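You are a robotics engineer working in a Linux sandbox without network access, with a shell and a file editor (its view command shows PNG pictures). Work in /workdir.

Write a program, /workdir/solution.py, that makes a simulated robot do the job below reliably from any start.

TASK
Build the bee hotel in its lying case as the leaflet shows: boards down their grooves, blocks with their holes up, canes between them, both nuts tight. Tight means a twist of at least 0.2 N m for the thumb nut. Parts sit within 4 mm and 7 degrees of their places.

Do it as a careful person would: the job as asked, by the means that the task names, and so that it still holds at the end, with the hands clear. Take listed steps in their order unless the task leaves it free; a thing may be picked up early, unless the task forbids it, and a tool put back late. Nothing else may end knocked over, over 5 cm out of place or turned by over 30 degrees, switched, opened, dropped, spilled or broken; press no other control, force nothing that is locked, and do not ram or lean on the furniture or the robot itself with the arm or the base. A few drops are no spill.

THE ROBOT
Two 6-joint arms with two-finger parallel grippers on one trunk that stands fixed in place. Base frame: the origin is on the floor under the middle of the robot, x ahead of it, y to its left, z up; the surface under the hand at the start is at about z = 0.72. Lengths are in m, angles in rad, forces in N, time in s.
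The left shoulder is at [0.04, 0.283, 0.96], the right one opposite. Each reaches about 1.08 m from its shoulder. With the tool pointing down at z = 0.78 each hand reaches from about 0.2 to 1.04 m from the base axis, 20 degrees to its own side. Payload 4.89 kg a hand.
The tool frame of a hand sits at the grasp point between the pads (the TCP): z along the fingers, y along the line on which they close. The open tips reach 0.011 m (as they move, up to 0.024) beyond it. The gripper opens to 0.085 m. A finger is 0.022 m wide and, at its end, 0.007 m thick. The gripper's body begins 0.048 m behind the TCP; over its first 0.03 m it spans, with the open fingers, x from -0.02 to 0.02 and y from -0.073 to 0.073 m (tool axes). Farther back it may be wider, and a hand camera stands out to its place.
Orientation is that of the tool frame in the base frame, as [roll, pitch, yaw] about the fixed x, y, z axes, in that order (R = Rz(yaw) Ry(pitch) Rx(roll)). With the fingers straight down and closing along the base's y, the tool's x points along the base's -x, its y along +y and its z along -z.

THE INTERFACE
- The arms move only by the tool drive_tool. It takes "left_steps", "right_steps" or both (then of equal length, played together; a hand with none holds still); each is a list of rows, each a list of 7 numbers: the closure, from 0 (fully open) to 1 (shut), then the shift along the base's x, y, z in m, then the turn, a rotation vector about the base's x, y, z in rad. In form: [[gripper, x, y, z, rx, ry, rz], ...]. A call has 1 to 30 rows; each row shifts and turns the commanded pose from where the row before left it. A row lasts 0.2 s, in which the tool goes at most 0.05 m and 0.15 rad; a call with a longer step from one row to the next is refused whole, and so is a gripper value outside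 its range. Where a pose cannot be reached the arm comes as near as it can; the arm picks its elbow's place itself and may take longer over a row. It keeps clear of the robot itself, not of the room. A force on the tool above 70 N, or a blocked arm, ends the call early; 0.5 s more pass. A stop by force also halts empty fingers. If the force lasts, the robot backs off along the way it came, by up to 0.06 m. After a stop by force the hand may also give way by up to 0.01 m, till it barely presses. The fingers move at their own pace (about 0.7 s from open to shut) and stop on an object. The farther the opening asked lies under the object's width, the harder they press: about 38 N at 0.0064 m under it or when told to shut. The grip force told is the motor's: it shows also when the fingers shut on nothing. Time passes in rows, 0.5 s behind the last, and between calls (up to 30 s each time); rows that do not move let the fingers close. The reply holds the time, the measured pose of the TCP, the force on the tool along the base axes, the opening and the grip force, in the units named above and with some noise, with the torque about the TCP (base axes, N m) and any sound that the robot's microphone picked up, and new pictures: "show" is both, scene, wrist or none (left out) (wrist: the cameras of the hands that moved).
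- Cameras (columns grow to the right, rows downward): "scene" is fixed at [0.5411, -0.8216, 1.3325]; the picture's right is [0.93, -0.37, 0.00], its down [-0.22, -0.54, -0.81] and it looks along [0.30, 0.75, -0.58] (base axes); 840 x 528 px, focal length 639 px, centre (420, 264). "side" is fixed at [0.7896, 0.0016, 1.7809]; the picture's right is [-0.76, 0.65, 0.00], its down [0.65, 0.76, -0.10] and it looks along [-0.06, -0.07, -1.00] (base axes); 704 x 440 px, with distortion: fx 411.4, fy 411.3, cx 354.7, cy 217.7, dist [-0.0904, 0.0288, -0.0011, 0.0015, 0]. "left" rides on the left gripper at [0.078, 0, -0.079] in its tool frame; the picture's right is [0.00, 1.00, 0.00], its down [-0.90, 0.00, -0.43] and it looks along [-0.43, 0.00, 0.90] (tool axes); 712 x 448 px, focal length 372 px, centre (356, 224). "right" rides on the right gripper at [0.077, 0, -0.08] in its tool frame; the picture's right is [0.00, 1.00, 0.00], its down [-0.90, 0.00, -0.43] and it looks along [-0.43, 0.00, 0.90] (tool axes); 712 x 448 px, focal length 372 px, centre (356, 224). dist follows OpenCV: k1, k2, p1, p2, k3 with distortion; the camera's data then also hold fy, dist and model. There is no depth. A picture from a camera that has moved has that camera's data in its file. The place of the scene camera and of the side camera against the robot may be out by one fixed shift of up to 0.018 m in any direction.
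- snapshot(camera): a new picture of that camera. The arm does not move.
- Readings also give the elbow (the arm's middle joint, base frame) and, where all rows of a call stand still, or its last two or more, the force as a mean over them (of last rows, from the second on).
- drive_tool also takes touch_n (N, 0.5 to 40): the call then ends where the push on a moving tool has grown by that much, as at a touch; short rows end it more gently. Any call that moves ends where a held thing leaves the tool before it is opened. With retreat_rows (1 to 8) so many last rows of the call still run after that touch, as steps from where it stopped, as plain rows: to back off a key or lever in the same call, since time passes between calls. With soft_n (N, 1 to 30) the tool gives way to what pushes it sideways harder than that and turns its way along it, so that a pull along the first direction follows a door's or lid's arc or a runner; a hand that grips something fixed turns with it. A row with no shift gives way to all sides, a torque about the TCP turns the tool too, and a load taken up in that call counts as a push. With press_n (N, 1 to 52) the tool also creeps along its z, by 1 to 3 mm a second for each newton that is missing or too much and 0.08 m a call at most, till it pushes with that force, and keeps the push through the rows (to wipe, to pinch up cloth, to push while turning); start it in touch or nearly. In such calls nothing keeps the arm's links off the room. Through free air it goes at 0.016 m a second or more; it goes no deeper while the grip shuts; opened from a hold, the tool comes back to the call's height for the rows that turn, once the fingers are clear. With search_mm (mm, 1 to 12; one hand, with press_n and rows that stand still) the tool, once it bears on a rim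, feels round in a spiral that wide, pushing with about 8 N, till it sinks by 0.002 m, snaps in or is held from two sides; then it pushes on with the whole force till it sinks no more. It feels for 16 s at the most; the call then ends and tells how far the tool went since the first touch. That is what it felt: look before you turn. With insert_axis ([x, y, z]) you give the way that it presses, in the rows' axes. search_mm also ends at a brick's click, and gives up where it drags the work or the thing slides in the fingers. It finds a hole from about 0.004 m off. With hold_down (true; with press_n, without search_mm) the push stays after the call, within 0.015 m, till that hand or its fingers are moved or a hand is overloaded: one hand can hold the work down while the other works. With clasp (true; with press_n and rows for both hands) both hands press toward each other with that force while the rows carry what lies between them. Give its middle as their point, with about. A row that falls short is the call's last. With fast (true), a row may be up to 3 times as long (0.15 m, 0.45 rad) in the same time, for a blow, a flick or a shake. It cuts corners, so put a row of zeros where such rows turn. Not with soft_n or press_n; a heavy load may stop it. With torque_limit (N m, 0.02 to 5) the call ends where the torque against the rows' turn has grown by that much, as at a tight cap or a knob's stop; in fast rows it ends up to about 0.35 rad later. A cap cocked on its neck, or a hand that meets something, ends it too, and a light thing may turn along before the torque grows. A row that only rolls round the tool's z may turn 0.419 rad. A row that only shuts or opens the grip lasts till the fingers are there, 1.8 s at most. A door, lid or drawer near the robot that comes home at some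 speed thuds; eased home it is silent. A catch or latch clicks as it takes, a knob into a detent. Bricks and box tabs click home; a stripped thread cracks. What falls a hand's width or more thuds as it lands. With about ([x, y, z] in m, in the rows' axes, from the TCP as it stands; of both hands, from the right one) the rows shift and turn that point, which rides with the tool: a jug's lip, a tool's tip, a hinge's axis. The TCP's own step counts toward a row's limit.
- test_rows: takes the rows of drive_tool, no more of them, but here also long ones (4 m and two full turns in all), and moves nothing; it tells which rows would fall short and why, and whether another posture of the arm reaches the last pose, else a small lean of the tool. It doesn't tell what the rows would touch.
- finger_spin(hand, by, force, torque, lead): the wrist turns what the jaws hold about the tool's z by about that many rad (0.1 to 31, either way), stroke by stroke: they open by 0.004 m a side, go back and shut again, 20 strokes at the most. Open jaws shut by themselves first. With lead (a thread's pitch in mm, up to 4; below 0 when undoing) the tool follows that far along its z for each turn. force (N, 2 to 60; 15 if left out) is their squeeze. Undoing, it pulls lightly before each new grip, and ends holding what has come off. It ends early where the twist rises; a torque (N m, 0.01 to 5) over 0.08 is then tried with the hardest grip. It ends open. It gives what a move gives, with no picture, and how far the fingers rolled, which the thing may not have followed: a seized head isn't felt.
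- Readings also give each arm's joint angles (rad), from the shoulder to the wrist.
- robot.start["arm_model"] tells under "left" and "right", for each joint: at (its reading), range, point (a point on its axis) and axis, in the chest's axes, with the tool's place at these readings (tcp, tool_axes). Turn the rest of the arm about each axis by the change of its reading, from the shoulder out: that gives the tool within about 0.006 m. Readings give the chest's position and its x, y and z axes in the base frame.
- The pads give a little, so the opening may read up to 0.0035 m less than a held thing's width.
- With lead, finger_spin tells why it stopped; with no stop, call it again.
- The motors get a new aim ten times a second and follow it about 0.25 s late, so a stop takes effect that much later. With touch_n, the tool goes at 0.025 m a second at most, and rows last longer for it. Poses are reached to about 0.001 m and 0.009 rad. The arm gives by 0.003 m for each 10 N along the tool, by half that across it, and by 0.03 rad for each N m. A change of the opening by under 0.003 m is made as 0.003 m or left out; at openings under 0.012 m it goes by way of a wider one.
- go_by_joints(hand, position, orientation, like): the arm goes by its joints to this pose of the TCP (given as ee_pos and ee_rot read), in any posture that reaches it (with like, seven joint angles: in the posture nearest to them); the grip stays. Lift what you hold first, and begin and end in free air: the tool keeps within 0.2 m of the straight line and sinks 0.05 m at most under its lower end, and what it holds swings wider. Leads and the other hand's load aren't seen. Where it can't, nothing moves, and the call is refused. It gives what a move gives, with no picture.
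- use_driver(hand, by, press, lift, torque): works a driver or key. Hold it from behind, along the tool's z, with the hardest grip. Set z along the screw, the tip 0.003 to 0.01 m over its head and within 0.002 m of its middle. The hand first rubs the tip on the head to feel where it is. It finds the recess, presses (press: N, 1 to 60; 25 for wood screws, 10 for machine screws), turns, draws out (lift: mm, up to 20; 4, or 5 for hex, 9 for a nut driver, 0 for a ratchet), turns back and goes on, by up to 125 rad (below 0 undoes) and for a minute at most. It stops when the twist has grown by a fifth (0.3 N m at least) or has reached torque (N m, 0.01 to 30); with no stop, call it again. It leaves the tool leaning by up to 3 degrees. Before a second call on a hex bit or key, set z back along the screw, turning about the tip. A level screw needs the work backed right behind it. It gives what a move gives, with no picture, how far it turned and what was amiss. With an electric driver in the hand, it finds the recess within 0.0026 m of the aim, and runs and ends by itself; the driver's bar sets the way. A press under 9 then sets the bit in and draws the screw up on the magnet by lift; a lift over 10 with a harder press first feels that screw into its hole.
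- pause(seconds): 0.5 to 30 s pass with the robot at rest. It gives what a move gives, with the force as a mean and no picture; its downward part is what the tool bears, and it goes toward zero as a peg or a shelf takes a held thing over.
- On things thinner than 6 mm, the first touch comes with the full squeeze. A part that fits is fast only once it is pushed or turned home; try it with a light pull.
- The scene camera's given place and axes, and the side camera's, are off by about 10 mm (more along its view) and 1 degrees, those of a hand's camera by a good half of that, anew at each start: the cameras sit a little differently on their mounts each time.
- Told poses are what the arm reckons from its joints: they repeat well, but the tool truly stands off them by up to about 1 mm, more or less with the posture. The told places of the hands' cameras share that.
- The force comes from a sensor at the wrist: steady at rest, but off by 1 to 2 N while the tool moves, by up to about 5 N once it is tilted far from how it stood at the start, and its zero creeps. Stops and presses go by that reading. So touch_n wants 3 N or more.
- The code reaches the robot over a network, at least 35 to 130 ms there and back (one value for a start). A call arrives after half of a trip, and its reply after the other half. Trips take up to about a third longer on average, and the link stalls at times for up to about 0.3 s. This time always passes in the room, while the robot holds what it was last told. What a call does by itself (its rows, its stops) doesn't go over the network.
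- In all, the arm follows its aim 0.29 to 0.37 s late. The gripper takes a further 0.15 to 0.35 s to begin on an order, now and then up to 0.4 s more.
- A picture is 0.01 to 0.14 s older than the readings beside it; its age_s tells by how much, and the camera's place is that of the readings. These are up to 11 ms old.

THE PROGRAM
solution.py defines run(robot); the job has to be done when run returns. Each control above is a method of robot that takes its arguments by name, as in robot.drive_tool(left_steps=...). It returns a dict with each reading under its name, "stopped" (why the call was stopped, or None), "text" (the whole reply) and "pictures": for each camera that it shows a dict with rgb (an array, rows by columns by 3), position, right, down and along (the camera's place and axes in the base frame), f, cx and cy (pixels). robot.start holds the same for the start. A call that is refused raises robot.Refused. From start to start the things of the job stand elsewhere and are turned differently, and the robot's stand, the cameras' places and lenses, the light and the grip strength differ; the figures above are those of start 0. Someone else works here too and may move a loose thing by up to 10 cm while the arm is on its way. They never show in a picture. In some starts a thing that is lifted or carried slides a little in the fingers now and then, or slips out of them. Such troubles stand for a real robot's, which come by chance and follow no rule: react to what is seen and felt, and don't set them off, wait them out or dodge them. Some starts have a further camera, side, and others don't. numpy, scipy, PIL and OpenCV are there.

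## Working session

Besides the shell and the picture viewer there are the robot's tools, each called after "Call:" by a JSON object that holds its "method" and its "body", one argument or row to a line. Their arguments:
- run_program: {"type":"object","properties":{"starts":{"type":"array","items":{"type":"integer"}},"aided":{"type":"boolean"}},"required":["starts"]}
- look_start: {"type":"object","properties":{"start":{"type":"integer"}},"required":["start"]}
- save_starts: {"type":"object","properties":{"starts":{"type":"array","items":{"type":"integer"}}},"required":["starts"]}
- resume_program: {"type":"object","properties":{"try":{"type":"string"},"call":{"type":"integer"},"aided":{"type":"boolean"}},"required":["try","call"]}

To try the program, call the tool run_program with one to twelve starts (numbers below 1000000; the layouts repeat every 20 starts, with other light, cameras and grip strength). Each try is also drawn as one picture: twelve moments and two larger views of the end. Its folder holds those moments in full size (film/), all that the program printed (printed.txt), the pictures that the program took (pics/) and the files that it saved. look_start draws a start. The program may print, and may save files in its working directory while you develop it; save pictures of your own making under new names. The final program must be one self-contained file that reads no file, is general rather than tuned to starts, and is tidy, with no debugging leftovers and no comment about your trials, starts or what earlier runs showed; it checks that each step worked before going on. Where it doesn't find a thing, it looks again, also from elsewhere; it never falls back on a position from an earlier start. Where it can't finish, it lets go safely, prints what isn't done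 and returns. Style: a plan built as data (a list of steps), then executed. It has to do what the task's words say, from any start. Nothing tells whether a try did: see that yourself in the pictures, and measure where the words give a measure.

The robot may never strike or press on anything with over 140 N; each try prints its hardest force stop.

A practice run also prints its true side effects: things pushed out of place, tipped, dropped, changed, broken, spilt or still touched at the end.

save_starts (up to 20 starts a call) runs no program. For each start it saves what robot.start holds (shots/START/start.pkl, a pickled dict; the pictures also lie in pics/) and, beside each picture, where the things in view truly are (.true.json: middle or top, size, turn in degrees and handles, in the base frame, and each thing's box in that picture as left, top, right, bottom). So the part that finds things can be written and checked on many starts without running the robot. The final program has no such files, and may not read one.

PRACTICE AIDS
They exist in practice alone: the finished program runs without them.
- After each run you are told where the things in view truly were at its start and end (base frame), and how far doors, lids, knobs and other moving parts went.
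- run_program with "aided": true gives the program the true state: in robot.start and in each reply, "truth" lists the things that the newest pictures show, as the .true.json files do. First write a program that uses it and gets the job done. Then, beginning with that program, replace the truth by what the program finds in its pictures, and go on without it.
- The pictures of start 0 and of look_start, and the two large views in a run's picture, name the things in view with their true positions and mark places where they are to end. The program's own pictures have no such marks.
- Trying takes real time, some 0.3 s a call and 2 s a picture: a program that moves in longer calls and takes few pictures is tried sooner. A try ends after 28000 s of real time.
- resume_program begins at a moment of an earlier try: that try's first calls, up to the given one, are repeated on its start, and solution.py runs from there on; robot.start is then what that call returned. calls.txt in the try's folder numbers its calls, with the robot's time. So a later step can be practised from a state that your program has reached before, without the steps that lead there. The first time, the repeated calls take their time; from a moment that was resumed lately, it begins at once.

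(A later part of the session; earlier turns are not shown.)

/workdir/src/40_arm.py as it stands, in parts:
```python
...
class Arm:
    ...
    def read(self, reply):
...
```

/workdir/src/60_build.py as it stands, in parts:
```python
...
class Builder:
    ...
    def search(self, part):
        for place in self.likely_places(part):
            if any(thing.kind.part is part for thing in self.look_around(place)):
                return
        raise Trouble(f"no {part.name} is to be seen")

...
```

Call:
{"method": "run_program", "body": {
  "starts": [236,237,238,239,240,241,242,243,244,245,246,247]
}}

```text
start 236: the program ran to its end; ended at 1018 s after 415 calls; force stops 0; side effects: none; picture: runs/022_start236/film.png
truly, at the start (base frame, m): hotel case middle [0.778, -0.044, 0.754], turned -97.0 degrees; grooved shelf middle [0.936, 0.223, 0.75], turned -95.0 degrees; divider middle [0.893, 0.287, 0.75], turned -95.0 degrees; divider middle [0.884, 0.168, 0.75], turned -95.0 degrees; timber block middle [0.769, -0.264, 0.752], turned -97.0 degrees; timber block middle [0.719, -0.36, 0.752], turned -110.0 degrees; clay block middle [0.878, -0.247, 0.752], turned 3.0 degrees; clay block middle [0.888, -0.335, 0.752], turned -93.0 degrees; bamboo cane middle [0.643, 0.135, 0.753], turned 176.0 degrees; bamboo cane middle [0.692, 0.115, 0.753], turned 103.0 degrees; bamboo cane middle [0.797, 0.135, 0.753], turned -88.0 degrees; bamboo cane middle [0.7, 0.177, 0.753], turned -89.0 degrees; bamboo cane middle [0.591, 0.173, 0.753], turned -119.0 degrees; bamboo cane middle [0.651, 0.213, 0.753], turned -160.0 degrees; yellow gable middle [0.915, -0.472, 0.733], turned -75.0 degrees; thumb nut middle [0.811, 0.317, 0.732], turned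 135.0 degrees
truly, at the end (base frame, m): hotel case middle [0.776, -0.041, 0.754], turned -97.0 degrees; grooved shelf middle [0.772, -0.041, 0.753], turned -97.0 degrees; divider middle [0.731, -0.006, 0.753], turned 173.0 degrees; divider middle [0.723, -0.066, 0.753], turned -7.0 degrees; timber block middle [0.714, 0.026, 0.76], turned -97.0 degrees; timber block middle [0.74, -0.097, 0.76], turned -97.0 degrees; clay block middle [0.753, 0.022, 0.76], turned 83.0 degrees; clay block middle [0.7, -0.092, 0.76], turned -97.0 degrees; bamboo cane middle [0.751, -0.051, 0.761], turned -127.0 degrees; bamboo cane middle [0.725, -0.048, 0.761], turned 102.0 degrees; bamboo cane middle [0.728, -0.023, 0.761], turned -82.0 degrees; bamboo cane middle [0.754, -0.025, 0.761], turned -146.0 degrees; bamboo cane middle [0.7, -0.045, 0.761], turned 174.0 degrees; bamboo cane middle [0.702, -0.019, 0.761], turned 125.0 degrees; yellow gable middle [0.819, -0.046, 0.783], turned -97.0 degrees; thumb nut middle [0.802, -0.002, 0.79], turned 70.0 degrees
The bee hotel is built.
troubles None built 16

start 237: the program ran to its end; ended at 1029 s after 433 calls; force stops 0; side effects: none; picture: runs/022_start237/film.png
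truly, at the start (base frame, m): hotel case middle [0.817, -0.162, 0.754], turned -95.0 degrees; grooved shelf middle [0.88, 0.106, 0.75], turned -91.0 degrees; divider middle [0.833, 0.166, 0.75], turned -91.0 degrees; divider middle [0.831, 0.046, 0.75], turned -91.0 degrees; timber block middle [0.715, -0.333, 0.752], turned -63.0 degrees; timber block middle [0.752, -0.461, 0.752], turned 37.0 degrees; clay block middle [0.91, -0.347, 0.752], turned 124.0 degrees; clay block middle [0.907, -0.427, 0.752], turned -102.0 degrees; bamboo cane middle [0.659, 0.001, 0.753], turned -113.0 degrees; bamboo cane middle [0.723, 0.045, 0.753], turned -99.0 degrees; bamboo cane middle [0.589, 0.078, 0.753], turned -103.0 degrees; bamboo cane middle [0.782, -0.006, 0.753], turned -53.0 degrees; bamboo cane middle [0.682, 0.156, 0.753], turned -68.0 degrees; bamboo cane middle [0.66, 0.092, 0.753], turned -82.0 degrees; yellow gable middle [0.636, -0.161, 0.733], turned 92.0 degrees; thumb nut middle [0.831, 0.258, 0.732], turned -115.0 degrees
truly, at the end (base frame, m): hotel case middle [0.817, -0.162, 0.754], turned -95.0 degrees; grooved shelf middle [0.813, -0.161, 0.753], turned -95.0 degrees; divider middle [0.769, -0.128, 0.753], turned -5.0 degrees; divider middle [0.765, -0.188, 0.753], turned 175.0 degrees; timber block middle [0.752, -0.097, 0.76], turned -95.0 degrees; timber block middle [0.782, -0.218, 0.76], turned 85.0 degrees; clay block middle [0.791, -0.1, 0.76], turned 85.0 degrees; clay block middle [0.742, -0.216, 0.76], turned -95.0 degrees; bamboo cane middle [0.768, -0.145, 0.761], turned -138.0 degrees; bamboo cane middle [0.792, -0.173, 0.761], turned -50.0 degrees; bamboo cane middle [0.74, -0.169, 0.761], turned -61.0 degrees; bamboo cane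 middle [0.767, -0.171, 0.761], turned -67.0 degrees; bamboo cane middle [0.742, -0.143, 0.761], turned -44.0 degrees; bamboo cane middle [0.794, -0.147, 0.761], turned -48.0 degrees; yellow gable middle [0.859, -0.165, 0.783], turned -95.0 degrees; thumb nut middle [0.834, -0.206, 0.79], turned -103.0 degrees
The bee hotel is built.
troubles None built 16

start 238: the program ran to its end; ended at 1095 s after 461 calls; force stops 0; side effects: none; picture: runs/022_start238/film.png
truly, at the start (base frame, m): hotel case middle [0.689, -0.054, 0.754], turned -97.0 degrees; grooved shelf middle [0.84, 0.23, 0.75], turned -93.0 degrees; divider middle [0.796, 0.293, 0.75], turned -93.0 degrees; divider middle [0.789, 0.173, 0.75], turned -93.0 degrees; timber block middle [0.732, -0.247, 0.752], turned -89.0 degrees; timber block middle [0.733, -0.33, 0.752], turned -57.0 degrees; clay block middle [0.841, -0.258, 0.752], turned -110.0 degrees; clay block middle [0.825, -0.371, 0.752], turned 86.0 degrees; bamboo cane middle [0.662, 0.129, 0.753], turned 80.0 degrees; bamboo cane middle [0.842, 0.033, 0.753], turned -118.0 degrees; bamboo cane middle [0.587, 0.153, 0.753], turned -122.0 degrees; bamboo cane middle [0.718, 0.149, 0.753], turned -127.0 degrees; bamboo cane middle [0.67, 0.19, 0.753], turned -82.0 degrees; bamboo cane middle [0.683, 0.244, 0.753], turned -99.0 degrees; yellow gable middle [0.504, -0.322, 0.733], turned 93.0 degrees; thumb nut middle [0.657, 0.303, 0.732], turned 115.0 degrees
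truly, at the end (base frame, m): hotel case middle [0.687, -0.051, 0.754], turned -97.0 degrees; grooved shelf middle [0.683, -0.051, 0.753], turned -97.0 degrees; divider middle [0.641, -0.015, 0.753], turned 173.0 degrees; divider middle [0.634, -0.075, 0.753], turned -7.0 degrees; timber block middle [0.65, -0.107, 0.76], turned -97.0 degrees; timber block middle [0.626, 0.016, 0.76], turned -97.0 degrees; clay block middle [0.665, 0.012, 0.76], turned -97.0 degrees; clay block middle [0.611, -0.102, 0.76], turned 83.0 degrees; bamboo cane middle [0.639, -0.033, 0.761], turned 96.0 degrees; bamboo cane middle [0.635, -0.058, 0.761], turned -141.0 degrees; bamboo cane middle [0.61, -0.054, 0.761], turned 176.0 degrees; bamboo cane middle [0.663, -0.062, 0.761], turned -86.0 degrees; bamboo cane middle [0.666, -0.036, 0.761], turned -136.0 degrees; bamboo cane middle [0.613, -0.029, 0.761], turned 152.0 degrees; yellow gable middle [0.73, -0.056, 0.783], turned -98.0 degrees; thumb nut middle [0.713, -0.012, 0.79], turned 40.0 degrees
upper clay block: the right hand did not get there (stopped in row 6 (right hand): the force on the tool changed by as much as was asked; the commanded pose now lies on the row's line, as far along as the tool got)
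upper clay block: the right hand did not get there (stopped in row 8 (right hand): the force on the tool changed by as much as was asked; the commanded pose now lies on the row's line, as far along as the tool got)
upper clay block: the clay block is not where it was
The bee hotel is built.
troubles [165, 171, 176] built 16

start 239: the program ran to its end; ended at 975 s after 459 calls; force stops 0; side effects: none; picture: runs/022_start239/film.png
truly, at the start (base frame, m): hotel case middle [0.734, -0.158, 0.754], turned -90.0 degrees; grooved shelf middle [0.824, 0.087, 0.75], turned -84.0 degrees; divider middle [0.77, 0.142, 0.75], turned -84.0 degrees; divider middle [0.782, 0.022, 0.75], turned -84.0 degrees; timber block middle [0.705, -0.322, 0.752], turned -101.0 degrees; timber block middle [0.764, -0.441, 0.752], turned -76.0 degrees; clay block middle [0.838, -0.339, 0.752], turned -29.0 degrees; clay block middle [0.846, -0.459, 0.752], turned -120.0 degrees; bamboo cane middle [0.598, -0.065, 0.753], turned -59.0 degrees; bamboo cane middle [0.638, 0.018, 0.753], turned -115.0 degrees; bamboo cane middle [0.708, 0.0, 0.753], turned -103.0 degrees; bamboo cane middle [0.611, 0.083, 0.753], turned -115.0 degrees; bamboo cane middle [0.664, 0.106, 0.753], turned -120.0 degrees; bamboo cane middle [0.711, 0.166, 0.753], turned -109.0 degrees; yellow gable middle [0.499, -0.322, 0.733], turned 92.0 degrees; thumb nut middle [0.813, 0.265, 0.732], turned -59.0 degrees
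truly, at the end (base frame, m): hotel case middle [0.735, -0.158, 0.754], turned -90.0 degrees; grooved shelf middle [0.731, -0.158, 0.753], turned -90.0 degrees; divider middle [0.685, -0.128, 0.753], turned 0.0 degrees; divider middle [0.685, -0.188, 0.753], turned 180.0 degrees; timber block middle [0.665, -0.099, 0.76], turned -90.0 degrees; timber block middle [0.705, -0.217, 0.76], turned -90.0 degrees; clay block middle [0.705, -0.098, 0.76], turned -90.0 degrees; clay block middle [0.665, -0.217, 0.76], turned -90.0 degrees; bamboo cane middle [0.685, -0.17, 0.761], turned -62.0 degrees; bamboo cane middle [0.711, -0.171, 0.761], turned -170.0 degrees; bamboo cane middle [0.686, -0.145, 0.761], turned -123.0 degrees; bamboo cane middle [0.658, -0.17, 0.761], turned -166.0 degrees; bamboo cane middle [0.712, -0.145, 0.761], turned -160.0 degrees; bamboo cane middle [0.659, -0.145, 0.761], turned -171.0 degrees; yellow gable middle [0.778, -0.158, 0.783], turned -90.0 degrees; thumb nut middle [0.756, -0.116, 0.79], turned -50.0 degrees
right divider: the divider slipped from the fingers
left nut: the nut slipped from the fingers
left nut: the nut slipped from the fingers
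right nut: the right nut is out of reach
right nut: the right nut is out of reach
right nut: the right nut is out of reach
right nut: the right nut is out of reach
right nut: the right nut is out of reach
right nut: the right nut is out of reach
right nut: the right nut is out of reach
Not done: right nut
troubles [104, 388, 407, 458, 458, 458, 458, 458, 458, 458] built 15

start 240: the program ran to its end; ended at 1227 s after 521 calls; force stops 0; side effects: none; picture: runs/022_start240/film.png
truly, at the start (base frame, m): hotel case middle [0.808, -0.098, 0.754], turned -97.0 degrees; grooved shelf middle [0.958, 0.175, 0.75], turned -90.0 degrees; divider middle [0.91, 0.234, 0.75], turned -90.0 degrees; divider middle [0.91, 0.114, 0.75], turned -90.0 degrees; timber block middle [0.846, -0.306, 0.752], turned -108.0 degrees; timber block middle [0.846, -0.407, 0.752], turned -52.0 degrees; clay block middle [0.936, -0.307, 0.752], turned -76.0 degrees; clay block middle [1.021, -0.389, 0.752], turned -101.0 degrees; bamboo cane middle [0.643, 0.004, 0.753], turned -87.0 degrees; bamboo cane middle [0.766, 0.063, 0.753], turned -82.0 degrees; bamboo cane middle [0.852, 0.072, 0.753], turned 174.0 degrees; bamboo cane middle [0.81, 0.066, 0.753], turned -89.0 degrees; bamboo cane middle [0.72, 0.149, 0.753], turned -77.0 degrees; bamboo cane middle [0.747, 0.216, 0.753], turned -101.0 degrees; yellow gable middle [0.644, -0.324, 0.733], turned 11.0 degrees; thumb nut middle [0.829, 0.3, 0.732], turned -75.0 degrees
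truly, at the end (base frame, m): hotel case middle [0.807, -0.098, 0.754], turned -97.0 degrees; grooved shelf middle [0.802, -0.098, 0.753], turned -97.0 degrees; divider middle [0.761, -0.063, 0.753], turned -7.0 degrees; divider middle [0.754, -0.122, 0.753], turned -7.0 degrees; timber block middle [0.745, -0.03, 0.76], turned -97.0 degrees; timber block middle [0.77, -0.154, 0.76], turned -97.0 degrees; clay block middle [0.784, -0.036, 0.76], turned -97.0 degrees; clay block middle [0.731, -0.149, 0.76], turned -97.0 degrees; bamboo cane middle [0.755, -0.106, 0.761], turned -102.0 degrees; bamboo cane middle [0.759, -0.08, 0.761], turned -82.0 degrees; bamboo cane middle [0.729, -0.1, 0.761], turned 110.0 degrees; bamboo cane middle [0.782, -0.109, 0.761], turned -52.0 degrees; bamboo cane middle [0.785, -0.082, 0.761], turned -126.0 degrees; bamboo cane middle [0.733, -0.076, 0.761], turned -177.0 degrees; yellow gable middle [0.85, -0.104, 0.783], turned -97.0 degrees; thumb nut middle [0.822, -0.142, 0.79], turned 46.0 degrees
right nut: the nut slipped from the fingers
The bee hotel is built.
troubles [435] built 16

start 241: the program ran to its end; ended at 1226 s after 518 calls; force stops 0; side effects: none; picture: runs/022_start241/film.png
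truly, at the start (base frame, m): hotel case middle [0.849, -0.111, 0.754], turned -93.0 degrees; grooved shelf middle [1.008, 0.155, 0.75], turned -86.0 degrees; divider middle [0.956, 0.211, 0.75], turned -86.0 degrees; divider middle [0.964, 0.092, 0.75], turned -86.0 degrees; timber block middle [0.839, -0.304, 0.752], turned 57.0 degrees; timber block middle [0.851, -0.401, 0.752], turned -123.0 degrees; clay block middle [0.932, -0.31, 0.752], turned 4.0 degrees; clay block middle [0.931, -0.423, 0.752], turned -105.0 degrees; bamboo cane middle [0.697, 0.034, 0.753], turned -123.0 degrees; bamboo cane middle [0.785, 0.07, 0.753], turned -97.0 degrees; bamboo cane middle [0.622, 0.03, 0.753], turned -74.0 degrees; bamboo cane middle [0.872, 0.17, 0.753], turned 16.0 degrees; bamboo cane middle [0.77, 0.143, 0.753], turned -73.0 degrees; bamboo cane middle [0.69, 0.159, 0.753], turned -110.0 degrees; yellow gable middle [0.639, -0.413, 0.733], turned 122.0 degrees; thumb nut middle [0.949, 0.31, 0.732], turned -91.0 degrees
truly, at the end (base frame, m): hotel case middle [0.848, -0.109, 0.754], turned -93.0 degrees; grooved shelf middle [0.844, -0.109, 0.753], turned -93.0 degrees; divider middle [0.8, -0.077, 0.753], turned -3.0 degrees; divider middle [0.796, -0.137, 0.753], turned -3.0 degrees; timber block middle [0.782, -0.046, 0.76], turned 87.0 degrees; timber block middle [0.815, -0.167, 0.76], turned -92.0 degrees; clay block middle [0.821, -0.048, 0.76], turned 87.0 degrees; clay block middle [0.776, -0.165, 0.76], turned -93.0 degrees; bamboo cane middle [0.8, -0.094, 0.761], turned -149.0 degrees; bamboo cane middle [0.824, -0.121, 0.761], turned -53.0 degrees; bamboo cane middle [0.797, -0.119, 0.761], turned -93.0 degrees; bamboo cane middle [0.772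, -0.092, 0.761], turned -50.0 degrees; bamboo cane middle [0.771, -0.118, 0.761], turned -135.0 degrees; bamboo cane middle [0.825, -0.096, 0.761], turned -70.0 degrees; yellow gable middle [0.89, -0.112, 0.783], turned -93.0 degrees; thumb nut middle [0.866, -0.152, 0.79], turned -159.0 degrees
upper clay block: the clay block is not where it was
right nut: the nut slipped from the fingers
The bee hotel is built.
troubles [199, 460] built 16

start 242: the program ran to its end; ended at 1034 s after 434 calls; force stops 0; side effects: none; picture: runs/022_start242/film.png
truly, at the start (base frame, m): hotel case middle [0.792, -0.129, 0.754], turned -94.0 degrees; grooved shelf middle [0.925, 0.186, 0.75], turned -96.0 degrees; divider middle [0.884, 0.251, 0.75], turned -96.0 degrees; divider middle [0.871, 0.132, 0.75], turned -96.0 degrees; timber block middle [0.813, -0.313, 0.752], turned -72.0 degrees; timber block middle [0.749, -0.382, 0.752], turned -97.0 degrees; clay block middle [0.877, -0.298, 0.752], turned -94.0 degrees; clay block middle [0.894, -0.407, 0.752], turned -107.0 degrees; bamboo cane middle [0.642, 0.025, 0.753], turned -57.0 degrees; bamboo cane middle [0.71, 0.084, 0.753], turned -119.0 degrees; bamboo cane middle [0.809, 0.115, 0.753], turned -170.0 degrees; bamboo cane middle [0.83, 0.03, 0.753], turned -124.0 degrees; bamboo cane middle [0.585, 0.122, 0.753], turned -102.0 degrees; bamboo cane middle [0.646, 0.107, 0.753], turned -90.0 degrees; yellow gable middle [0.511, -0.278, 0.733], turned 62.0 degrees; thumb nut middle [0.76, 0.264, 0.732], turned -72.0 degrees
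truly, at the end (base frame, m): hotel case middle [0.793, -0.131, 0.754], turned -95.0 degrees; grooved shelf middle [0.788, -0.13, 0.753], turned -95.0 degrees; divider middle [0.745, -0.096, 0.753], turned 175.0 degrees; divider middle [0.74, -0.157, 0.753], turned 175.0 degrees; timber block middle [0.728, -0.066, 0.76], turned -95.0 degrees; timber block middle [0.758, -0.188, 0.76], turned -95.0 degrees; clay block middle [0.767, -0.069, 0.76], turned -95.0 degrees; clay block middle [0.718, -0.184, 0.76], turned -95.0 degrees; bamboo cane middle [0.741, -0.139, 0.761], turned -72.0 degrees; bamboo cane middle [0.768, -0.142, 0.761], turned -77.0 degrees; bamboo cane middle [0.77, -0.116, 0.761], turned 138.0 degrees; bamboo cane middle [0.745, -0.113, 0.761], turned -151.0 degrees; bamboo cane middle [0.718, -0.111, 0.761], turned -168.0 degrees; bamboo cane middle [0.715, -0.136, 0.761], turned -153.0 degrees; yellow gable middle [0.835, -0.135, 0.783], turned -95.0 degrees; thumb nut middle [0.81, -0.174, 0.79], turned -106.0 degrees
The bee hotel is built.
troubles None built 16

start 243: the program ran to its end; ended at 1080 s after 459 calls; force stops 0; side effects: none; picture: runs/022_start243/film.png
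truly, at the start (base frame, m): hotel case middle [0.688, -0.105, 0.754], turned -88.0 degrees; grooved shelf middle [0.815, 0.148, 0.75], turned -90.0 degrees; divider middle [0.768, 0.208, 0.75], turned -90.0 degrees; divider middle [0.767, 0.088, 0.75], turned -90.0 degrees; timber block middle [0.769, -0.274, 0.752], turned -37.0 degrees; timber block middle [0.828, -0.393, 0.752], turned -134.0 degrees; clay block middle [0.844, -0.224, 0.752], turned -102.0 degrees; clay block middle [0.848, -0.303, 0.752], turned 103.0 degrees; bamboo cane middle [0.634, 0.077, 0.753], turned -63.0 degrees; bamboo cane middle [0.722, 0.087, 0.753], turned -96.0 degrees; bamboo cane middle [0.582, 0.118, 0.753], turned -78.0 degrees; bamboo cane middle [0.706, 0.133, 0.753], turned -76.0 degrees; bamboo cane middle [0.671, 0.242, 0.753], turned -105.0 degrees; bamboo cane middle [0.717, 0.178, 0.753], turned -86.0 degrees; yellow gable middle [0.606, -0.328, 0.733], turned -81.0 degrees; thumb nut middle [0.815, 0.322, 0.732], turned -109.0 degrees
truly, at the end (base frame, m): hotel case middle [0.688, -0.105, 0.754], turned -89.0 degrees; grooved shelf middle [0.684, -0.105, 0.753], turned -89.0 degrees; divider middle [0.638, -0.076, 0.753], turned -179.0 degrees; divider middle [0.639, -0.136, 0.753], turned -179.0 degrees; timber block middle [0.617, -0.047, 0.76], turned -89.0 degrees; timber block middle [0.66, -0.165, 0.76], turned -89.0 degrees; clay block middle [0.656, -0.046, 0.76], turned -89.0 degrees; clay block middle [0.621, -0.166, 0.76], turned 92.0 degrees; bamboo cane middle [0.638, -0.12, 0.761], turned -73.0 degrees; bamboo cane middle [0.639, -0.094, 0.761], turned -124.0 degrees; bamboo cane middle [0.665, -0.118, 0.761], turned -129.0 degrees; bamboo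 cane middle [0.613, -0.119, 0.761], turned -113.0 degrees; bamboo cane middle [0.611, -0.094, 0.761], turned -168.0 degrees; bamboo cane middle [0.664, -0.093, 0.761], turned -178.0 degrees; yellow gable middle [0.732, -0.104, 0.783], turned -89.0 degrees; thumb nut middle [0.71, -0.147, 0.79], turned -143.0 degrees
right nut: the nut is not between the fingers
The bee hotel is built.
troubles [401] built 16

start 244: the program ran to its end; ended at 1214 s after 506 calls; force stops 0; side effects: none; picture: runs/022_start244/film.png
truly, at the start (base frame, m): hotel case middle [0.722, -0.184, 0.754], turned -86.0 degrees; grooved shelf middle [0.925, 0.081, 0.75], turned -74.0 degrees; divider middle [0.862, 0.125, 0.75], turned -74.0 degrees; divider middle [0.896, 0.01, 0.75], turned -74.0 degrees; timber block middle [0.928, -0.235, 0.752], turned -48.0 degrees; timber block middle [0.794, -0.489, 0.752], turned -90.0 degrees; clay block middle [0.923, -0.337, 0.752], turned -101.0 degrees; clay block middle [0.899, -0.481, 0.752], turned 116.0 degrees; bamboo cane middle [0.689, -0.001, 0.753], turned -106.0 degrees; bamboo cane middle [0.767, -0.003, 0.753], turned 48.0 degrees; bamboo cane middle [0.695, 0.095, 0.753], turned -115.0 degrees; bamboo cane middle [0.759, 0.092, 0.753], turned -141.0 degrees; bamboo cane middle [0.606, 0.087, 0.753], turned -126.0 degrees; bamboo cane middle [0.646, 0.154, 0.753], turned -72.0 degrees; yellow gable middle [0.653, -0.572, 0.733], turned -159.0 degrees; thumb nut middle [0.768, 0.239, 0.732], turned 81.0 degrees
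truly, at the end (base frame, m): hotel case middle [0.721, -0.182, 0.754], turned -86.0 degrees; grooved shelf middle [0.717, -0.183, 0.753], turned -86.0 degrees; divider middle [0.67, -0.156, 0.753], turned 4.0 degrees; divider middle [0.674, -0.216, 0.753], turned 4.0 degrees; timber block middle [0.648, -0.127, 0.76], turned -86.0 degrees; timber block middle [0.696, -0.243, 0.76], turned -86.0 degrees; clay block middle [0.687, -0.125, 0.76], turned -86.0 degrees; clay block middle [0.657, -0.246, 0.76], turned 94.0 degrees; bamboo cane middle [0.669, -0.173, 0.761], turned -120.0 degrees; bamboo cane middle [0.673, -0.198, 0.761], turned 39.0 degrees; bamboo cane middle [0.697, -0.171, 0.761], turned -155.0 degrees; bamboo cane middle [0.646, -0.201, 0.761], turned 164.0 degrees; bamboo cane middle [0.699, -0.196, 0.761], turned -173.0 degrees; bamboo cane middle [0.645, -0.175, 0.761], turned -123.0 degrees; yellow gable middle [0.764, -0.18, 0.783], turned -87.0 degrees; thumb nut middle [0.739, -0.139, 0.79], turned 46.0 degrees
upper clay block: the clay block is not between the fingers
left nut: the nut slipped from the fingers
The bee hotel is built.
troubles [177, 399] built 16

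start 245: the program ran to its end; ended at 1054 s after 445 calls; force stops 0; side effects: none; picture: runs/022_start245/film.png
truly, at the start (base frame, m): hotel case middle [0.759, -0.067, 0.754], turned -80.0 degrees; grooved shelf middle [0.896, 0.205, 0.75], turned -86.0 degrees; divider middle [0.844, 0.261, 0.75], turned -86.0 degrees; divider middle [0.853, 0.141, 0.75], turned -86.0 degrees; timber block middle [0.778, -0.252, 0.752], turned -60.0 degrees; timber block middle [0.792, -0.347, 0.752], turned -72.0 degrees; clay block middle [0.902, -0.246, 0.752], turned -109.0 degrees; clay block middle [0.884, -0.337, 0.752], turned -122.0 degrees; bamboo cane middle [0.585, 0.029, 0.753], turned -103.0 degrees; bamboo cane middle [0.686, 0.131, 0.753], turned -92.0 degrees; bamboo cane middle [0.587, 0.144, 0.753], turned -81.0 degrees; bamboo cane middle [0.785, 0.166, 0.753], turned -107.0 degrees; bamboo cane middle [0.691, 0.213, 0.753], turned 9.0 degrees; bamboo cane middle [0.763, 0.279, 0.753], turned -79.0 degrees; yellow gable middle [0.639, -0.318, 0.733], turned -8.0 degrees; thumb nut middle [0.696, 0.336, 0.732], turned -102.0 degrees
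truly, at the end (base frame, m): hotel case middle [0.758, -0.066, 0.754], turned -80.0 degrees; grooved shelf middle [0.754, -0.067, 0.753], turned -80.0 degrees; divider middle [0.704, -0.045, 0.753], turned 10.0 degrees; divider middle [0.714, -0.104, 0.753], turned 9.0 degrees; timber block middle [0.679, -0.019, 0.76], turned -80.0 degrees; timber block middle [0.738, -0.13, 0.76], turned -81.0 degrees; clay block middle [0.718, -0.012, 0.76], turned -81.0 degrees; clay block middle [0.699, -0.136, 0.76], turned -80.0 degrees; bamboo cane middle [0.71, -0.088, 0.761], turned -113.0 degrees; bamboo cane middle [0.706, -0.061, 0.761], turned -114.0 degrees; bamboo cane middle [0.736, -0.083, 0.761], turned -128.0 degrees; bamboo cane middle [0.684, -0.091, 0.761], turned -156.0 degrees; bamboo cane middle [0.733, -0.058, 0.761], turned -37.0 degrees; bamboo cane middle [0.681, -0.066, 0.761], turned -138.0 degrees; yellow gable middle [0.8, -0.059, 0.783], turned -81.0 degrees; thumb nut middle [0.771, -0.021, 0.79], turned -159.0 degrees
The bee hotel is built.
troubles None built 16

start 246: the program ran to its end; ended at 665 s after 371 calls; force stops 0; side effects: none; picture: runs/022_start246/film.png
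truly, at the start (base frame, m): hotel case middle [0.805, -0.048, 0.754], turned -96.0 degrees; grooved shelf middle [0.888, 0.223, 0.75], turned -95.0 degrees; divider middle [0.846, 0.287, 0.75], turned -95.0 degrees; divider middle [0.835, 0.168, 0.75], turned -95.0 degrees; timber block middle [0.766, -0.253, 0.752], turned -60.0 degrees; timber block middle [0.822, -0.366, 0.752], turned -94.0 degrees; clay block middle [0.917, -0.219, 0.752], turned -87.0 degrees; clay block middle [0.891, -0.329, 0.752], turned -107.0 degrees; bamboo cane middle [0.609, 0.013, 0.753], turned -54.0 degrees; bamboo cane middle [0.668, 0.126, 0.753], turned -76.0 degrees; bamboo cane middle [0.777, 0.138, 0.753], turned 136.0 degrees; bamboo cane middle [0.648, 0.223, 0.753], turned 153.0 degrees; bamboo cane middle [0.598, 0.251, 0.753], turned -102.0 degrees; bamboo cane middle [0.701, 0.238, 0.753], turned -85.0 degrees; yellow gable middle [0.632, -0.276, 0.733], turned 46.0 degrees; thumb nut middle [0.762, 0.315, 0.732], turned -9.0 degrees
truly, at the end (base frame, m): hotel case middle [0.805, -0.048, 0.754], turned -96.0 degrees; grooved shelf middle [0.801, -0.048, 0.753], turned -96.0 degrees; divider middle [0.759, -0.014, 0.753], turned 174.0 degrees; divider middle [0.752, -0.073, 0.753], turned 175.0 degrees; timber block middle [0.742, 0.018, 0.76], turned -96.0 degrees; timber block middle [0.77, -0.105, 0.76], turned -96.0 degrees; clay block middle [0.781, 0.014, 0.76], turned -96.0 degrees; clay block middle [0.731, -0.101, 0.76], turned -95.0 degrees; bamboo cane middle [0.758, -0.031, 0.761], turned -39.0 degrees; bamboo cane middle [0.781, -0.058, 0.761], turned -32.0 degrees; bamboo cane middle [0.728, -0.054, 0.761], turned 71.0 degrees; bamboo cane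 middle [0.784, -0.033, 0.761], turned 95.0 degrees; bamboo cane middle [0.588, 0.033, 0.733], turned -120.0 degrees; bamboo cane middle [0.731, -0.028, 0.761], turned -161.0 degrees; yellow gable middle [0.632, -0.276, 0.733], turned 46.0 degrees; thumb nut middle [0.762, 0.315, 0.732], turned -9.0 degrees
shelf: the shelf slipped from the fingers
first cane: the cane slipped from the fingers
sixth cane: the right hand did not get there (None)
sixth cane: the right hand did not get there (None)
sixth cane: the right hand did not get there (None)
sixth cane: the right hand did not get there (None)
sixth cane: the right hand did not get there (None)
sixth cane: the right hand did not get there (None)
sixth cane: the right hand did not get there (None)
Not done: sixth cane, gable, left nut, right nut
troubles [50, 230, 364, 365, 366, 367, 368, 369, 370] built 12

start 247: the program ran to its end; ended at 1105 s after 451 calls; force stops 0; side effects: none; picture: runs/022_start247/film.png
truly, at the start (base frame, m): hotel case middle [0.809, -0.126, 0.754], turned -84.0 degrees; grooved shelf middle [0.948, 0.179, 0.75], turned -91.0 degrees; divider middle [0.901, 0.24, 0.75], turned -91.0 degrees; divider middle [0.898, 0.12, 0.75], turned -91.0 degrees; timber block middle [0.753, -0.325, 0.752], turned -94.0 degrees; timber block middle [0.866, -0.371, 0.752], turned -101.0 degrees; clay block middle [0.952, -0.303, 0.752], turned -110.0 degrees; clay block middle [0.959, -0.432, 0.752], turned -73.0 degrees; bamboo cane middle [0.653, 0.012, 0.753], turned -91.0 degrees; bamboo cane middle [0.843, 0.072, 0.753], turned -68.0 degrees; bamboo cane middle [0.725, 0.159, 0.753], turned -98.0 degrees; bamboo cane middle [0.761, 0.083, 0.753], turned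 -87.0 degrees; bamboo cane middle [0.672, 0.08, 0.753], turned -110.0 degrees; bamboo cane middle [0.744, 0.222, 0.753], turned 75.0 degrees; yellow gable middle [0.589, -0.318, 0.733], turned -179.0 degrees; thumb nut middle [0.735, 0.273, 0.732], turned 130.0 degrees
truly, at the end (base frame, m): hotel case middle [0.808, -0.126, 0.754], turned -84.0 degrees; grooved shelf middle [0.804, -0.126, 0.753], turned -84.0 degrees; divider middle [0.755, -0.102, 0.753], turned 7.0 degrees; divider middle [0.763, -0.161, 0.753], turned -173.0 degrees; timber block middle [0.732, -0.074, 0.76], turned -84.0 degrees; timber block middle [0.785, -0.188, 0.76], turned -84.0 degrees; clay block middle [0.771, -0.07, 0.76], turned -84.0 degrees; clay block middle [0.746, -0.193, 0.76], turned -84.0 degrees; bamboo cane middle [0.76, -0.144, 0.761], turned -119.0 degrees; bamboo cane middle [0.757, -0.119, 0.761], turned -50.0 degrees; bamboo cane middle [0.783, -0.115, 0.761], turned 180.0 degrees; bamboo cane middle [0.734, -0.147, 0.761], turned -137.0 degrees; bamboo cane middle [0.787, -0.141, 0.761], turned -66.0 degrees; bamboo cane middle [0.731, -0.122, 0.761], turned 6.0 degrees; yellow gable middle [0.852, -0.122, 0.783], turned -84.0 degrees; thumb nut middle [0.833, -0.166, 0.79], turned 110.0 degrees
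The bee hotel is built.
troubles None built 16
```

```bash
cd /workdir; for x in "239 384 388" "239 403 407" "240 431 435" "241 456 460" "244 395 399"; do echo "== $x"; dev/lg 022 $x 200 | cut -c1-200; done
```

```text
== 239 384 388
[384 675.4] r n5 (732.6 -543.3 782.5) e (0.8 -0.4 0.1) (-1 2 -0) F (1.6 0.7 1.6) Mz 0.01 g42.1/0 
[385 677.7] r n8 to5 (731.4 -543.1 754.2) e (-0.4 -0.2 -0.2) (-1 2 -0) F (0.8 1.0 1.1) Mz 0.01 g42.1/0 
[386 677.7] track nut True q0.89 (731.5 -543.1 720.0)(0 0 -371)
[387 679.2] r n1 (731.4 -543.0 754.3) e (0.5 0.1 0.2) (-1 2 -0) F (0.4 0.9 1.0) Mz 0.00 g25.2/28 
[388 680.6] r n4 (731.7 -542.5 783.8) e (0.8 0.6 -0.3) (-1 1 2) F (0.6 0.8 1.0) Mz -0.02 g14.8/0 part (385.0 85.0 29.6)(-0 -3 1199) @4 the held thing left the tool
[388 680.6] TROUBLE fetch the nut slipped from the fingers
== 239 403 407
[403 711.9] track nut True q0.88 (733.0 -542.8 720.0)(0 0 -292)
[404 714.1] r n1 (732.8 -542.7 754.8) e (0.3 -0.1 0.3) (-1 3 -5) F (0.5 0.3 1.3) Mz 0.01 g25.6/39 
[405 715.6] r n4 (733.1 -542.7 784.9) e (0.6 -0.1 0.4) (-1 3 -5) F (1.1 0.0 -0.5) Mz -0.01 g25.6/38 part (385.2 86.4 30.2)(-1 -1 1272) 
[406 716.7] r n2 (733.2 -543.4 842.7) e (0.7 -0.8 0.4) (-0 5 -5) F (0.7 0.1 0.1) Mz -0.01 g25.6/39 part (385.8 86.5 88.0)(-3 1 1272) 
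[406 716.7] fetch ==== left nut: right lean 0
[407 718.9] r n14 (749.6 -243.2 847.0) e (-6.4 -127.4 -1.4) (-4 -6 -325) F (2.0 -0.3 1.0) Mz -0.01 g16.9/0 part (85.6 103.6 92.3)(-1 -9 2032) heard: thud / @8 the held thing left the tool
[407 718.9] TROUBLE insert the nut slipped from the fingers
== 240 431 435
[431 886.2] r n6 (591.0 30.9 782.3) e (-0.2 0.6 -0.1) (2 -1 2) F (0.1 0.1 -0.3) Mz 0.00 g42.4/0 
[432 888.5] r n8 to5 (591.0 30.2 754.6) e (-0.2 -0.1 0.2) (2 -1 2) F (-0.1 0.0 0.2) Mz 0.00 g42.4/0 
[433 888.5] track nut True q0.87 (591.7 30.4 720.0)(0 0 524)
[434 890.9] r n1 (591.0 30.2 754.8) e (-0.4 0.4 0.0) (2 -1 2) F (-0.1 0.1 0.5) Mz 0.00 g25.6/28 
[435 892.6] r n4 (590.8 30.2 784.7) e (-0.6 0.4 -0.1) (2 -1 2) F (0.0 0.4 -0.9) Mz -0.02 g14.8/0 part (-103.0 -141.1 30.1)(1 2 2211) @4 the held thing left the tool
[435 892.6] TROUBLE fetch the nut slipped from the fingers
== 241 456 460
[456 956.2] l n6 (948.6 309.9 782.4) e (0.6 1.1 -0.7) (-6 3 -3) F (-0.2 -0.3 -0.3) Mz 0.01 g41.6/0 
[457 958.5] l n8 to5 (947.9 309.0 755.2) e (-0.1 0.2 0.1) (-6 3 -3) F (-0.1 -0.7 -0.4) Mz 0.01 g41.6/0 
[458 958.5] track nut True q0.81 (950.8 310.3 720.0)(0 0 584)
[459 960.2] l n1 (947.9 309.0 755.3) e (0.4 0.8 0.0) (-8 2 -2) F (0.2 -0.7 -0.1) Mz 0.02 g26.0/25 
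[460 961.5] l n4 (947.9 309.1 785.5) e (0.4 0.9 0.2) (-7 -0 -2) F (-0.1 -0.7 -0.8) Mz -0.01 g16.4/0 part (-423.4 171.9 30.4)(-1 -7 2201) @4 the held thing left the tool
[460 961.5] TROUBLE fetch the nut slipped from the fingers
== 244 395 399
[395 695.9] r n8 to5 (733.8 -452.1 754.6) e (0.3 0.4 0.2) (0 5 3) F (-0.1 -0.1 0.4) Mz -0.03 g42.0/0 
[396 695.9] track nut True q0.86 (733.5 -452.8 720.0)(0 0 -340)
[397 697.7] r n1 (733.9 -452.1 754.7) e (0.4 0.6 0.0) (-1 3 3) F (0.0 -0.8 0.6) Mz -0.02 g25.5/25 
[398 699.3] r n4 (733.7 -452.4 784.4) e (0.2 0.3 -0.3) (0 5 3) F (-0.1 -0.4 -0.9) Mz -0.02 g25.5/25 part (269.0 82.3 29.7)(-2 1 1162) 
[399 700.6] r n2 (733.8 -452.2 842.6) e (0.3 0.5 0.1) (-1 3 3) F (0.0 -0.9 -0.5) Mz -0.02 g16.5/0 part (268.8 82.5 87.9)(-1 -1 1162) @2 the held thing left the tool
[399 700.6] TROUBLE fetch the nut slipped from the fingers
```

```bash
cd /workdir && dev/lg 022 246 356 367 260; echo; dev/lg 022 246 228 240 200 | grep -v "^\[[0-9. ]*\] [lr] n"; echo; dev/lg 022 239 388 460 200 | grep -v "^\[[0-9. ]*\] [lr] n" | cut -c1-170 | head -24; echo; dev/lg 022 238 160 178 200
```

```text
[356 634.6] l n12 (589.2 30.0 833.9) e (-0.7 -0.1 -0.2) (-1 -4 2) F (-0.1 0.6 -0.7) Mz -0.02 g24.4/24 part (-56.9 -133.4 85.4)(2 -3 1147) 
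[358 638.5] l n15 to5 (587.9 31.3 768.4) e (0.4 -0.2 -0.4) (-2 -6 3) F (-0.1 -0.4 0.0) Mz 0.00 g24.4/23 part (-56.9 -132.3 11.7)(4 -4 1148) 
[359 642.4] l n16 to3 (588.0 31.5 750.4) e (0.5 -0.0 -0.4) (-2 -6 3) F (-0.2 -0.2 -0.1) Mz 0.00 g24.4/23 part (-57.1 -132.2 -6.3)(4 -4 1148) 
[360 643.8] l n1 (588.0 31.5 750.4) e (0.5 -0.0 -0.4) (-2 -6 3) F (-0.4 -0.1 0.2) Mz -0.01 g30.3/0 
[361 645.3] l n4 (588.0 31.3 780.8) e (0.5 -0.2 0.0) (-3 -8 3) F (-0.1 -0.4 -1.3) Mz -0.02 g30.3/0 
[362 646.4] l n2 (587.9 31.5 835.6) e (0.4 -0.0 -0.3) (-1 -9 3) F (0.2 0.0 -1.0) Mz -0.03 g30.3/0 
[362 646.4] set_down done None
[363 648.7] l n8 (400.3 200.1 999.4) e (0.3 0.1 -0.6) (2 -4 1) F (0.1 -0.2 -0.5) Mz -0.02 g30.3/0 
[364 654.4] r n29 (570.6 5.6 842.9) e (-7.5 -31.3 12.0) (133 -13 -121) F (0.8 -0.1 -1.3) Mz -0.06 g54.8/0 right hand out of reach, approached as far as the arm can: row 25 (row 25: the arm would meet the other arm; short by 0.014 m and 0.07 rad)
[364 654.4] TROUBLE grasp the right hand did not get there (None)
[365 655.3] r n5 (570.5 5.5 842.9) e (-7.6 -31.4 12.0) (135 -12 -121) F (1.0 -0.4 -1.7) Mz -0.05 g54.8/0 right hand out of reach, approached as far as the arm can: row 1 (row 1: the arm would meet the other arm; short by 0.017 m and 0.087 rad)
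[365 655.3] TROUBLE grasp the right hand did not get there (None)
[366 656.2] r n5 (570.5 5.5 842.9) e (-7.6 -31.4 12.0) (134 -11 -122) F (1.0 -0.4 -1.3) Mz -0.06 g54.8/0 right hand out of reach, approached as far as the arm can: row 1 (row 1: the arm would meet the other arm; short by 0.017 m and 0.087 rad)
[366 656.2] TROUBLE grasp the right hand did not get there (None)
[367 657.2] r n5 (570.5 5.5 842.9) e (-7.6 -31.4 12.0) (134 -11 -122) F (0.9 -0.4 -1.3) Mz -0.05 g54.8/0 right hand out of reach, approached as far as the arm can: row 1 (row 1: the arm would meet the other arm; short by 0.017 m and 0.087 rad)
[367 657.2] TROUBLE grasp the right hand did not get there (None)

[230 425.4] TROUBLE fetch the cane slipped from the fingers
[237 439.6] review 3 views at (598 251): cane on its side(659 270 720)0.84 hints 
[237 439.6] search done None
[239 449.0] track cane True q0.85 (701.8 238.1 720.0)(0 0 -79)

[388 680.6] TROUBLE fetch the nut slipped from the fingers
[398 698.5] review 3 views at (732 -543): nut(733 -542 720)0.86 hints 
[398 698.5] search done None
[400 707.4] track nut True q0.84 (733.2 -542.8 720.0)(0 0 -292)
[403 711.9] track nut True q0.88 (733.0 -542.8 720.0)(0 0 -292)
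[406 716.7] fetch ==== left nut: right lean 0
[407 718.9] TROUBLE insert the nut slipped from the fingers
[414 733.6] review 3 views at (750 -243): nut on its side(713 -288 720)0.83 hints 
[414 733.6] search done None
[417 746.2] track nut True q0.82 (812.0 264.9 720.0)(0 0 -1015)
[420 750.5] track nut True q0.86 (812.1 265.0 720.0)(0 0 -1015)
[430 769.7] set_down done None
[432 772.4] track nut True q0.85 (590.2 29.6 720.0)(0 0 -524)
[435 776.7] track nut True q0.88 (590.2 29.7 720.0)(0 0 -524)
[438 781.5] fetch ==== left nut: left lean 0
[440 784.0] see_case case q0.86 (643.9 -158.1 720.0)(-0 0 -1569) hand q0.81 (0.2 0.2 -0.6)(0 3 -0) part (-42.8 112.6 94.4)(1 4 793)
[443 787.7] see_case case q0.87 (644.0 -158.3 719.9)(-0 0 -1570) hand q0.81 (0.2 0.2 -0.6)(0 3 0) part (-42.0 109.4 75.9)(1 4 794)
[446 821.2] finger_spin {'hand': 'left', 'by': 6.283185307179586, 'torque': 0.3, 'lead': 1.0} (754.9 -115.6 818.0) F (-1.3 0.5 0.6) M (-0.07 -0.18 0.00) g 0.0385 j6 -0.27
[447 821.2] see_case case q0.87 (644.5 -158.2 720.1)(-0 0 -1570)
[450 892.2] finger_spin {'hand': 'left', 'by': 18.84955592153876, 'torque': 0.3, 'lead': 1.0} (755.4 -117.0 816.5) F (-1.3 0.1 0.1) M (-0.02 -0.20 -0.01) g 0.0385 j6 -2.7
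[451 892.2] see_case case q0.90 (644.8 -158.1 719.9)(0 0 -1573)
[454 966.4] finger_spin {'hand': 'left', 'by': 18.84955592153876, 'torque': 0.3, 'lead': 1.0} (755.3 -116.6 818.5) F (-1.3 -0.3 -0.2) M (0.05 -0.20 -0.01) g 0.0392 j6 0.4
[457 969.0] see_case case q0.94 (644.9 -158.3 719.8)(-0 0 -1572)
[457 969.0] height_of left nut 0.6

[160 284.1] r n1 (652.8 -109.1 830.8) e (0.4 0.2 0.1) (2 -0 -0) F (-0.2 -1.4 0.9) Mz -0.01 g60.5/0 
[161 285.0] r n1 (652.5 -109.1 833.9) e (0.1 0.2 0.6) (2 -0 -0) F (-0.6 -1.5 0.6) Mz 0.00 g60.8/0 
[162 287.7] r n10 (841.6 -257.7 876.7) e (0.4 0.1 0.6) (0 -10 -0) F (0.3 -0.4 1.2) Mz 0.02 g78.7/0 
[163 287.7] track clay block True q0.84 (840.6 -258.5 720.0)(-0 -0 -1913)
[164 289.6] r n5 (840.7 -258.2 821.2) e (0.1 0.3 0.5) (-0 -5 1) F (0.1 -0.8 1.3) Mz 0.02 g64.7/0 
[165 291.4] r n8 to5 (840.5 -258.5 801.6) e (-0.1 -0.0 8.9) (-3 -4 -1) F (0.4 -0.7 3.4) Mz 0.00 g64.7/0 @6 TOUCH
[165 291.4] TROUBLE grasp the right hand did not get there (@6 the force on the tool changed by as much as was asked; the commanded pose now lies on the row's line, as far along as the tool got)
[166 292.7] r n1 (840.5 -258.5 801.6) e (0.0 0.0 0.0) (2 -1 0) F (0.4 -0.8 2.0) Mz 0.00 g70.8/0 
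[167 294.2] r n4 (840.2 -258.5 831.6) e (-0.3 0.0 0.0) (2 -1 0) F (-0.1 -0.8 1.0) Mz 0.00 g70.8/0 
[168 296.3] r n7 (824.6 -370.9 876.2) e (-0.3 -0.1 0.1) (1 2 1) F (0.2 -0.3 1.3) Mz 0.01 g78.7/0 
[169 296.3] track clay block True q0.82 (825.0 -371.6 720.0)(-0 -0 -1643)
[170 298.2] r n5 (825.3 -371.7 821.1) e (0.3 -0.1 0.4) (1 1 5) F (0.6 -0.8 1.2) Mz 0.01 g64.7/0 
[171 300.4] r n8 to5 (825.4 -371.6 795.7) e (0.4 0.0 3.0) (3 1 5) F (-0.5 -0.6 2.4) Mz 0.02 g64.7/1 @8 TOUCH
[171 300.4] TROUBLE grasp the right hand did not get there (@8 the force on the tool changed by as much as was asked; the commanded pose now lies on the row's line, as far along as the tool got)
[172 301.7] r n1 (825.4 -371.7 795.8) e (0.0 -0.1 0.1) (0 0 0) F (-0.7 -1.2 1.9) Mz 0.02 g70.8/0 
[173 303.2] r n4 (825.3 -371.7 825.3) e (-0.1 -0.1 -0.4) (0 0 -0) F (0.1 -0.7 0.9) Mz -0.01 g70.8/0 
[174 304.1] r n1 (825.0 -371.8 833.4) e (-0.4 -0.2 0.2) (0 0 -0) F (0.2 -1.1 1.1) Mz 0.00 g70.8/0 
[175 309.8] r n25 (840.5 -260.1 874.6) e (-0.1 -1.6 -1.5) (0 -0 0) F (-0.8 -1.2 0.9) Mz 0.00 g78.7/0 
[176 309.8] track clay block False q0.84 (840.6 -258.5 720.0)(0 0 1229)
[176 309.8] TROUBLE grasp the clay block is not where it was
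[177 315.5] r n24 (870.0 -259.7 900.0) e (-0.6 -1.2 0.0) (-3 -2 4) F (-0.4 -0.2 0.9) Mz 0.00 g85.1/0 
```

```bash
cd /workdir && cat > dev/t21.py <<'E'
import re,glob,collections,numpy as np
rows=[]
for f in sorted(glob.glob('/workdir/runs/01[5689]_start*/log.txt')+glob.glob('/workdir/runs/022_start*/log.txt')):
    L=open(f).read().split('\n'); G=[]
    for i,l in enumerate(L):
        m=re.search(r'track (.*?) True',l)
        if m and i+1<len(L):
            g=re.search(r'\] +([lr]) n1 .* g([\d.]+)/(\d+)',L[i+1])
            if g and int(g[3])>5:
                slip=0; F=[]
                for k in L[i+2:i+9]:
                    if 'slipped' in k: slip=1; break
                    h=re.search(r' g([\d.]+)/(\d+) part',k)
                    if h and int(h[2])>3: F.append(int(h[2]))
                    if 'see_case' in k or 'DROP' in k: break
                G.append((m[1],int(g[3]),slip,F[:1],g[1],float(g[2])))
    for g in G: rows.append((f.split('/')[-2],*g,np.median([x[1] for x in G])))
C=collections.defaultdict(list)
for r in rows: C[r[1].split()[0]].append(r)
for k,v in C.items(): print(k,len(v),'slips',sum(r[3] for r in v),[(r[0][-3:],r[2],r[4],int(r[7])) for r in v if r[3]])
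n=C['nut']
for lo,hi in (0,26),(26,30),(30,36),(36,60): print(lo,hi,sum(lo<=r[2]<hi for r in n),sum(r[3] for r in n if lo<=r[2]<hi))
print('nut force vs median',collections.Counter(int(r[2]-r[7]) for r in n))
E
python dev/t21.py
```

```text
shelf 56 slips 1 [('246', 21, [], 21)]
divider 119 slips 3 [('216', 25, [18], 24), ('rt6', 42, [34], 39), ('239', 40, [40], 36)]
timber 106 slips 0 []
clay 112 slips 1 [('216', 24, [], 24)]
cane 297 slips 3 [('211', 29, [30], 32), ('213', 39, [39], 37), ('246', 21, [21], 21)]
gable 45 slips 1 [('232', 20, [20], 21)]
nut 178 slips 10 [('200', 22, [], 20), ('232', 22, [], 21), ('234', 37, [], 34), ('rt5', 36, [], 32), ('rt6', 42, [42], 39), ('239', 28, [], 36), ('239', 39, [38], 36), ('240', 28, [], 26), ('241', 25, [], 28), ('244', 25, [25], 26)]
0 26 51 4
26 30 27 2
30 36 56 0
36 60 44 4
nut force vs median Counter({2: 33, -1: 33, 3: 24, 0: 23, 1: 18, -2: 12, 4: 11, 6: 11, -3: 7, 7: 3, -4: 2, -8: 1})
```

```bash
cd /workdir && cat > dev/t22.py <<'E'
import re,glob,collections,numpy as np
C=collections.defaultdict(list)
for f in sorted(glob.glob('/workdir/runs/01[568]_start*/log.txt')+glob.glob('/workdir/runs/022_start*/log.txt')):
    s=f.split('start')[1][:3]; cur=None
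    for l in open(f):
        m=re.search(r'==== (.*?): ',l)
        if m: cur=m[1].split()[-1]
        elif cur and ' hand q' in l:
            z=re.search(r'hand q[\d.]+ \(\S+ \S+ (\S+)\)',l); C[cur].append((s,float(z[1]))); cur=None
for k,v in C.items(): print(k,len(v),[(s,z) for s,z in v if abs(z)>2.5])
E
python dev/t22.py
```

```text
shelf 48 [('204', -6.3)]
divider 101 [('200', 5.4), ('204', -7.8), ('204', -8.6), ('204', -8.4), ('204', -7.0), ('204', -7.7), ('209', 2.7), ('211', 4.3), ('219', 5.1), ('236', 4.8), ('241', 4.8)]
block 180 [('201', 4.5), ('201', 4.0), ('211', 3.3), ('212', 7.0), ('214', 6.9), ('221', 2.9), ('234', 4.4), ('236', 5.9), ('241', 3.7)]
cane 258 [('203', 3.6), ('216', 3.6)]
gable 40 [('200', 3.6), ('206', 5.5)]
nut 91 []
```

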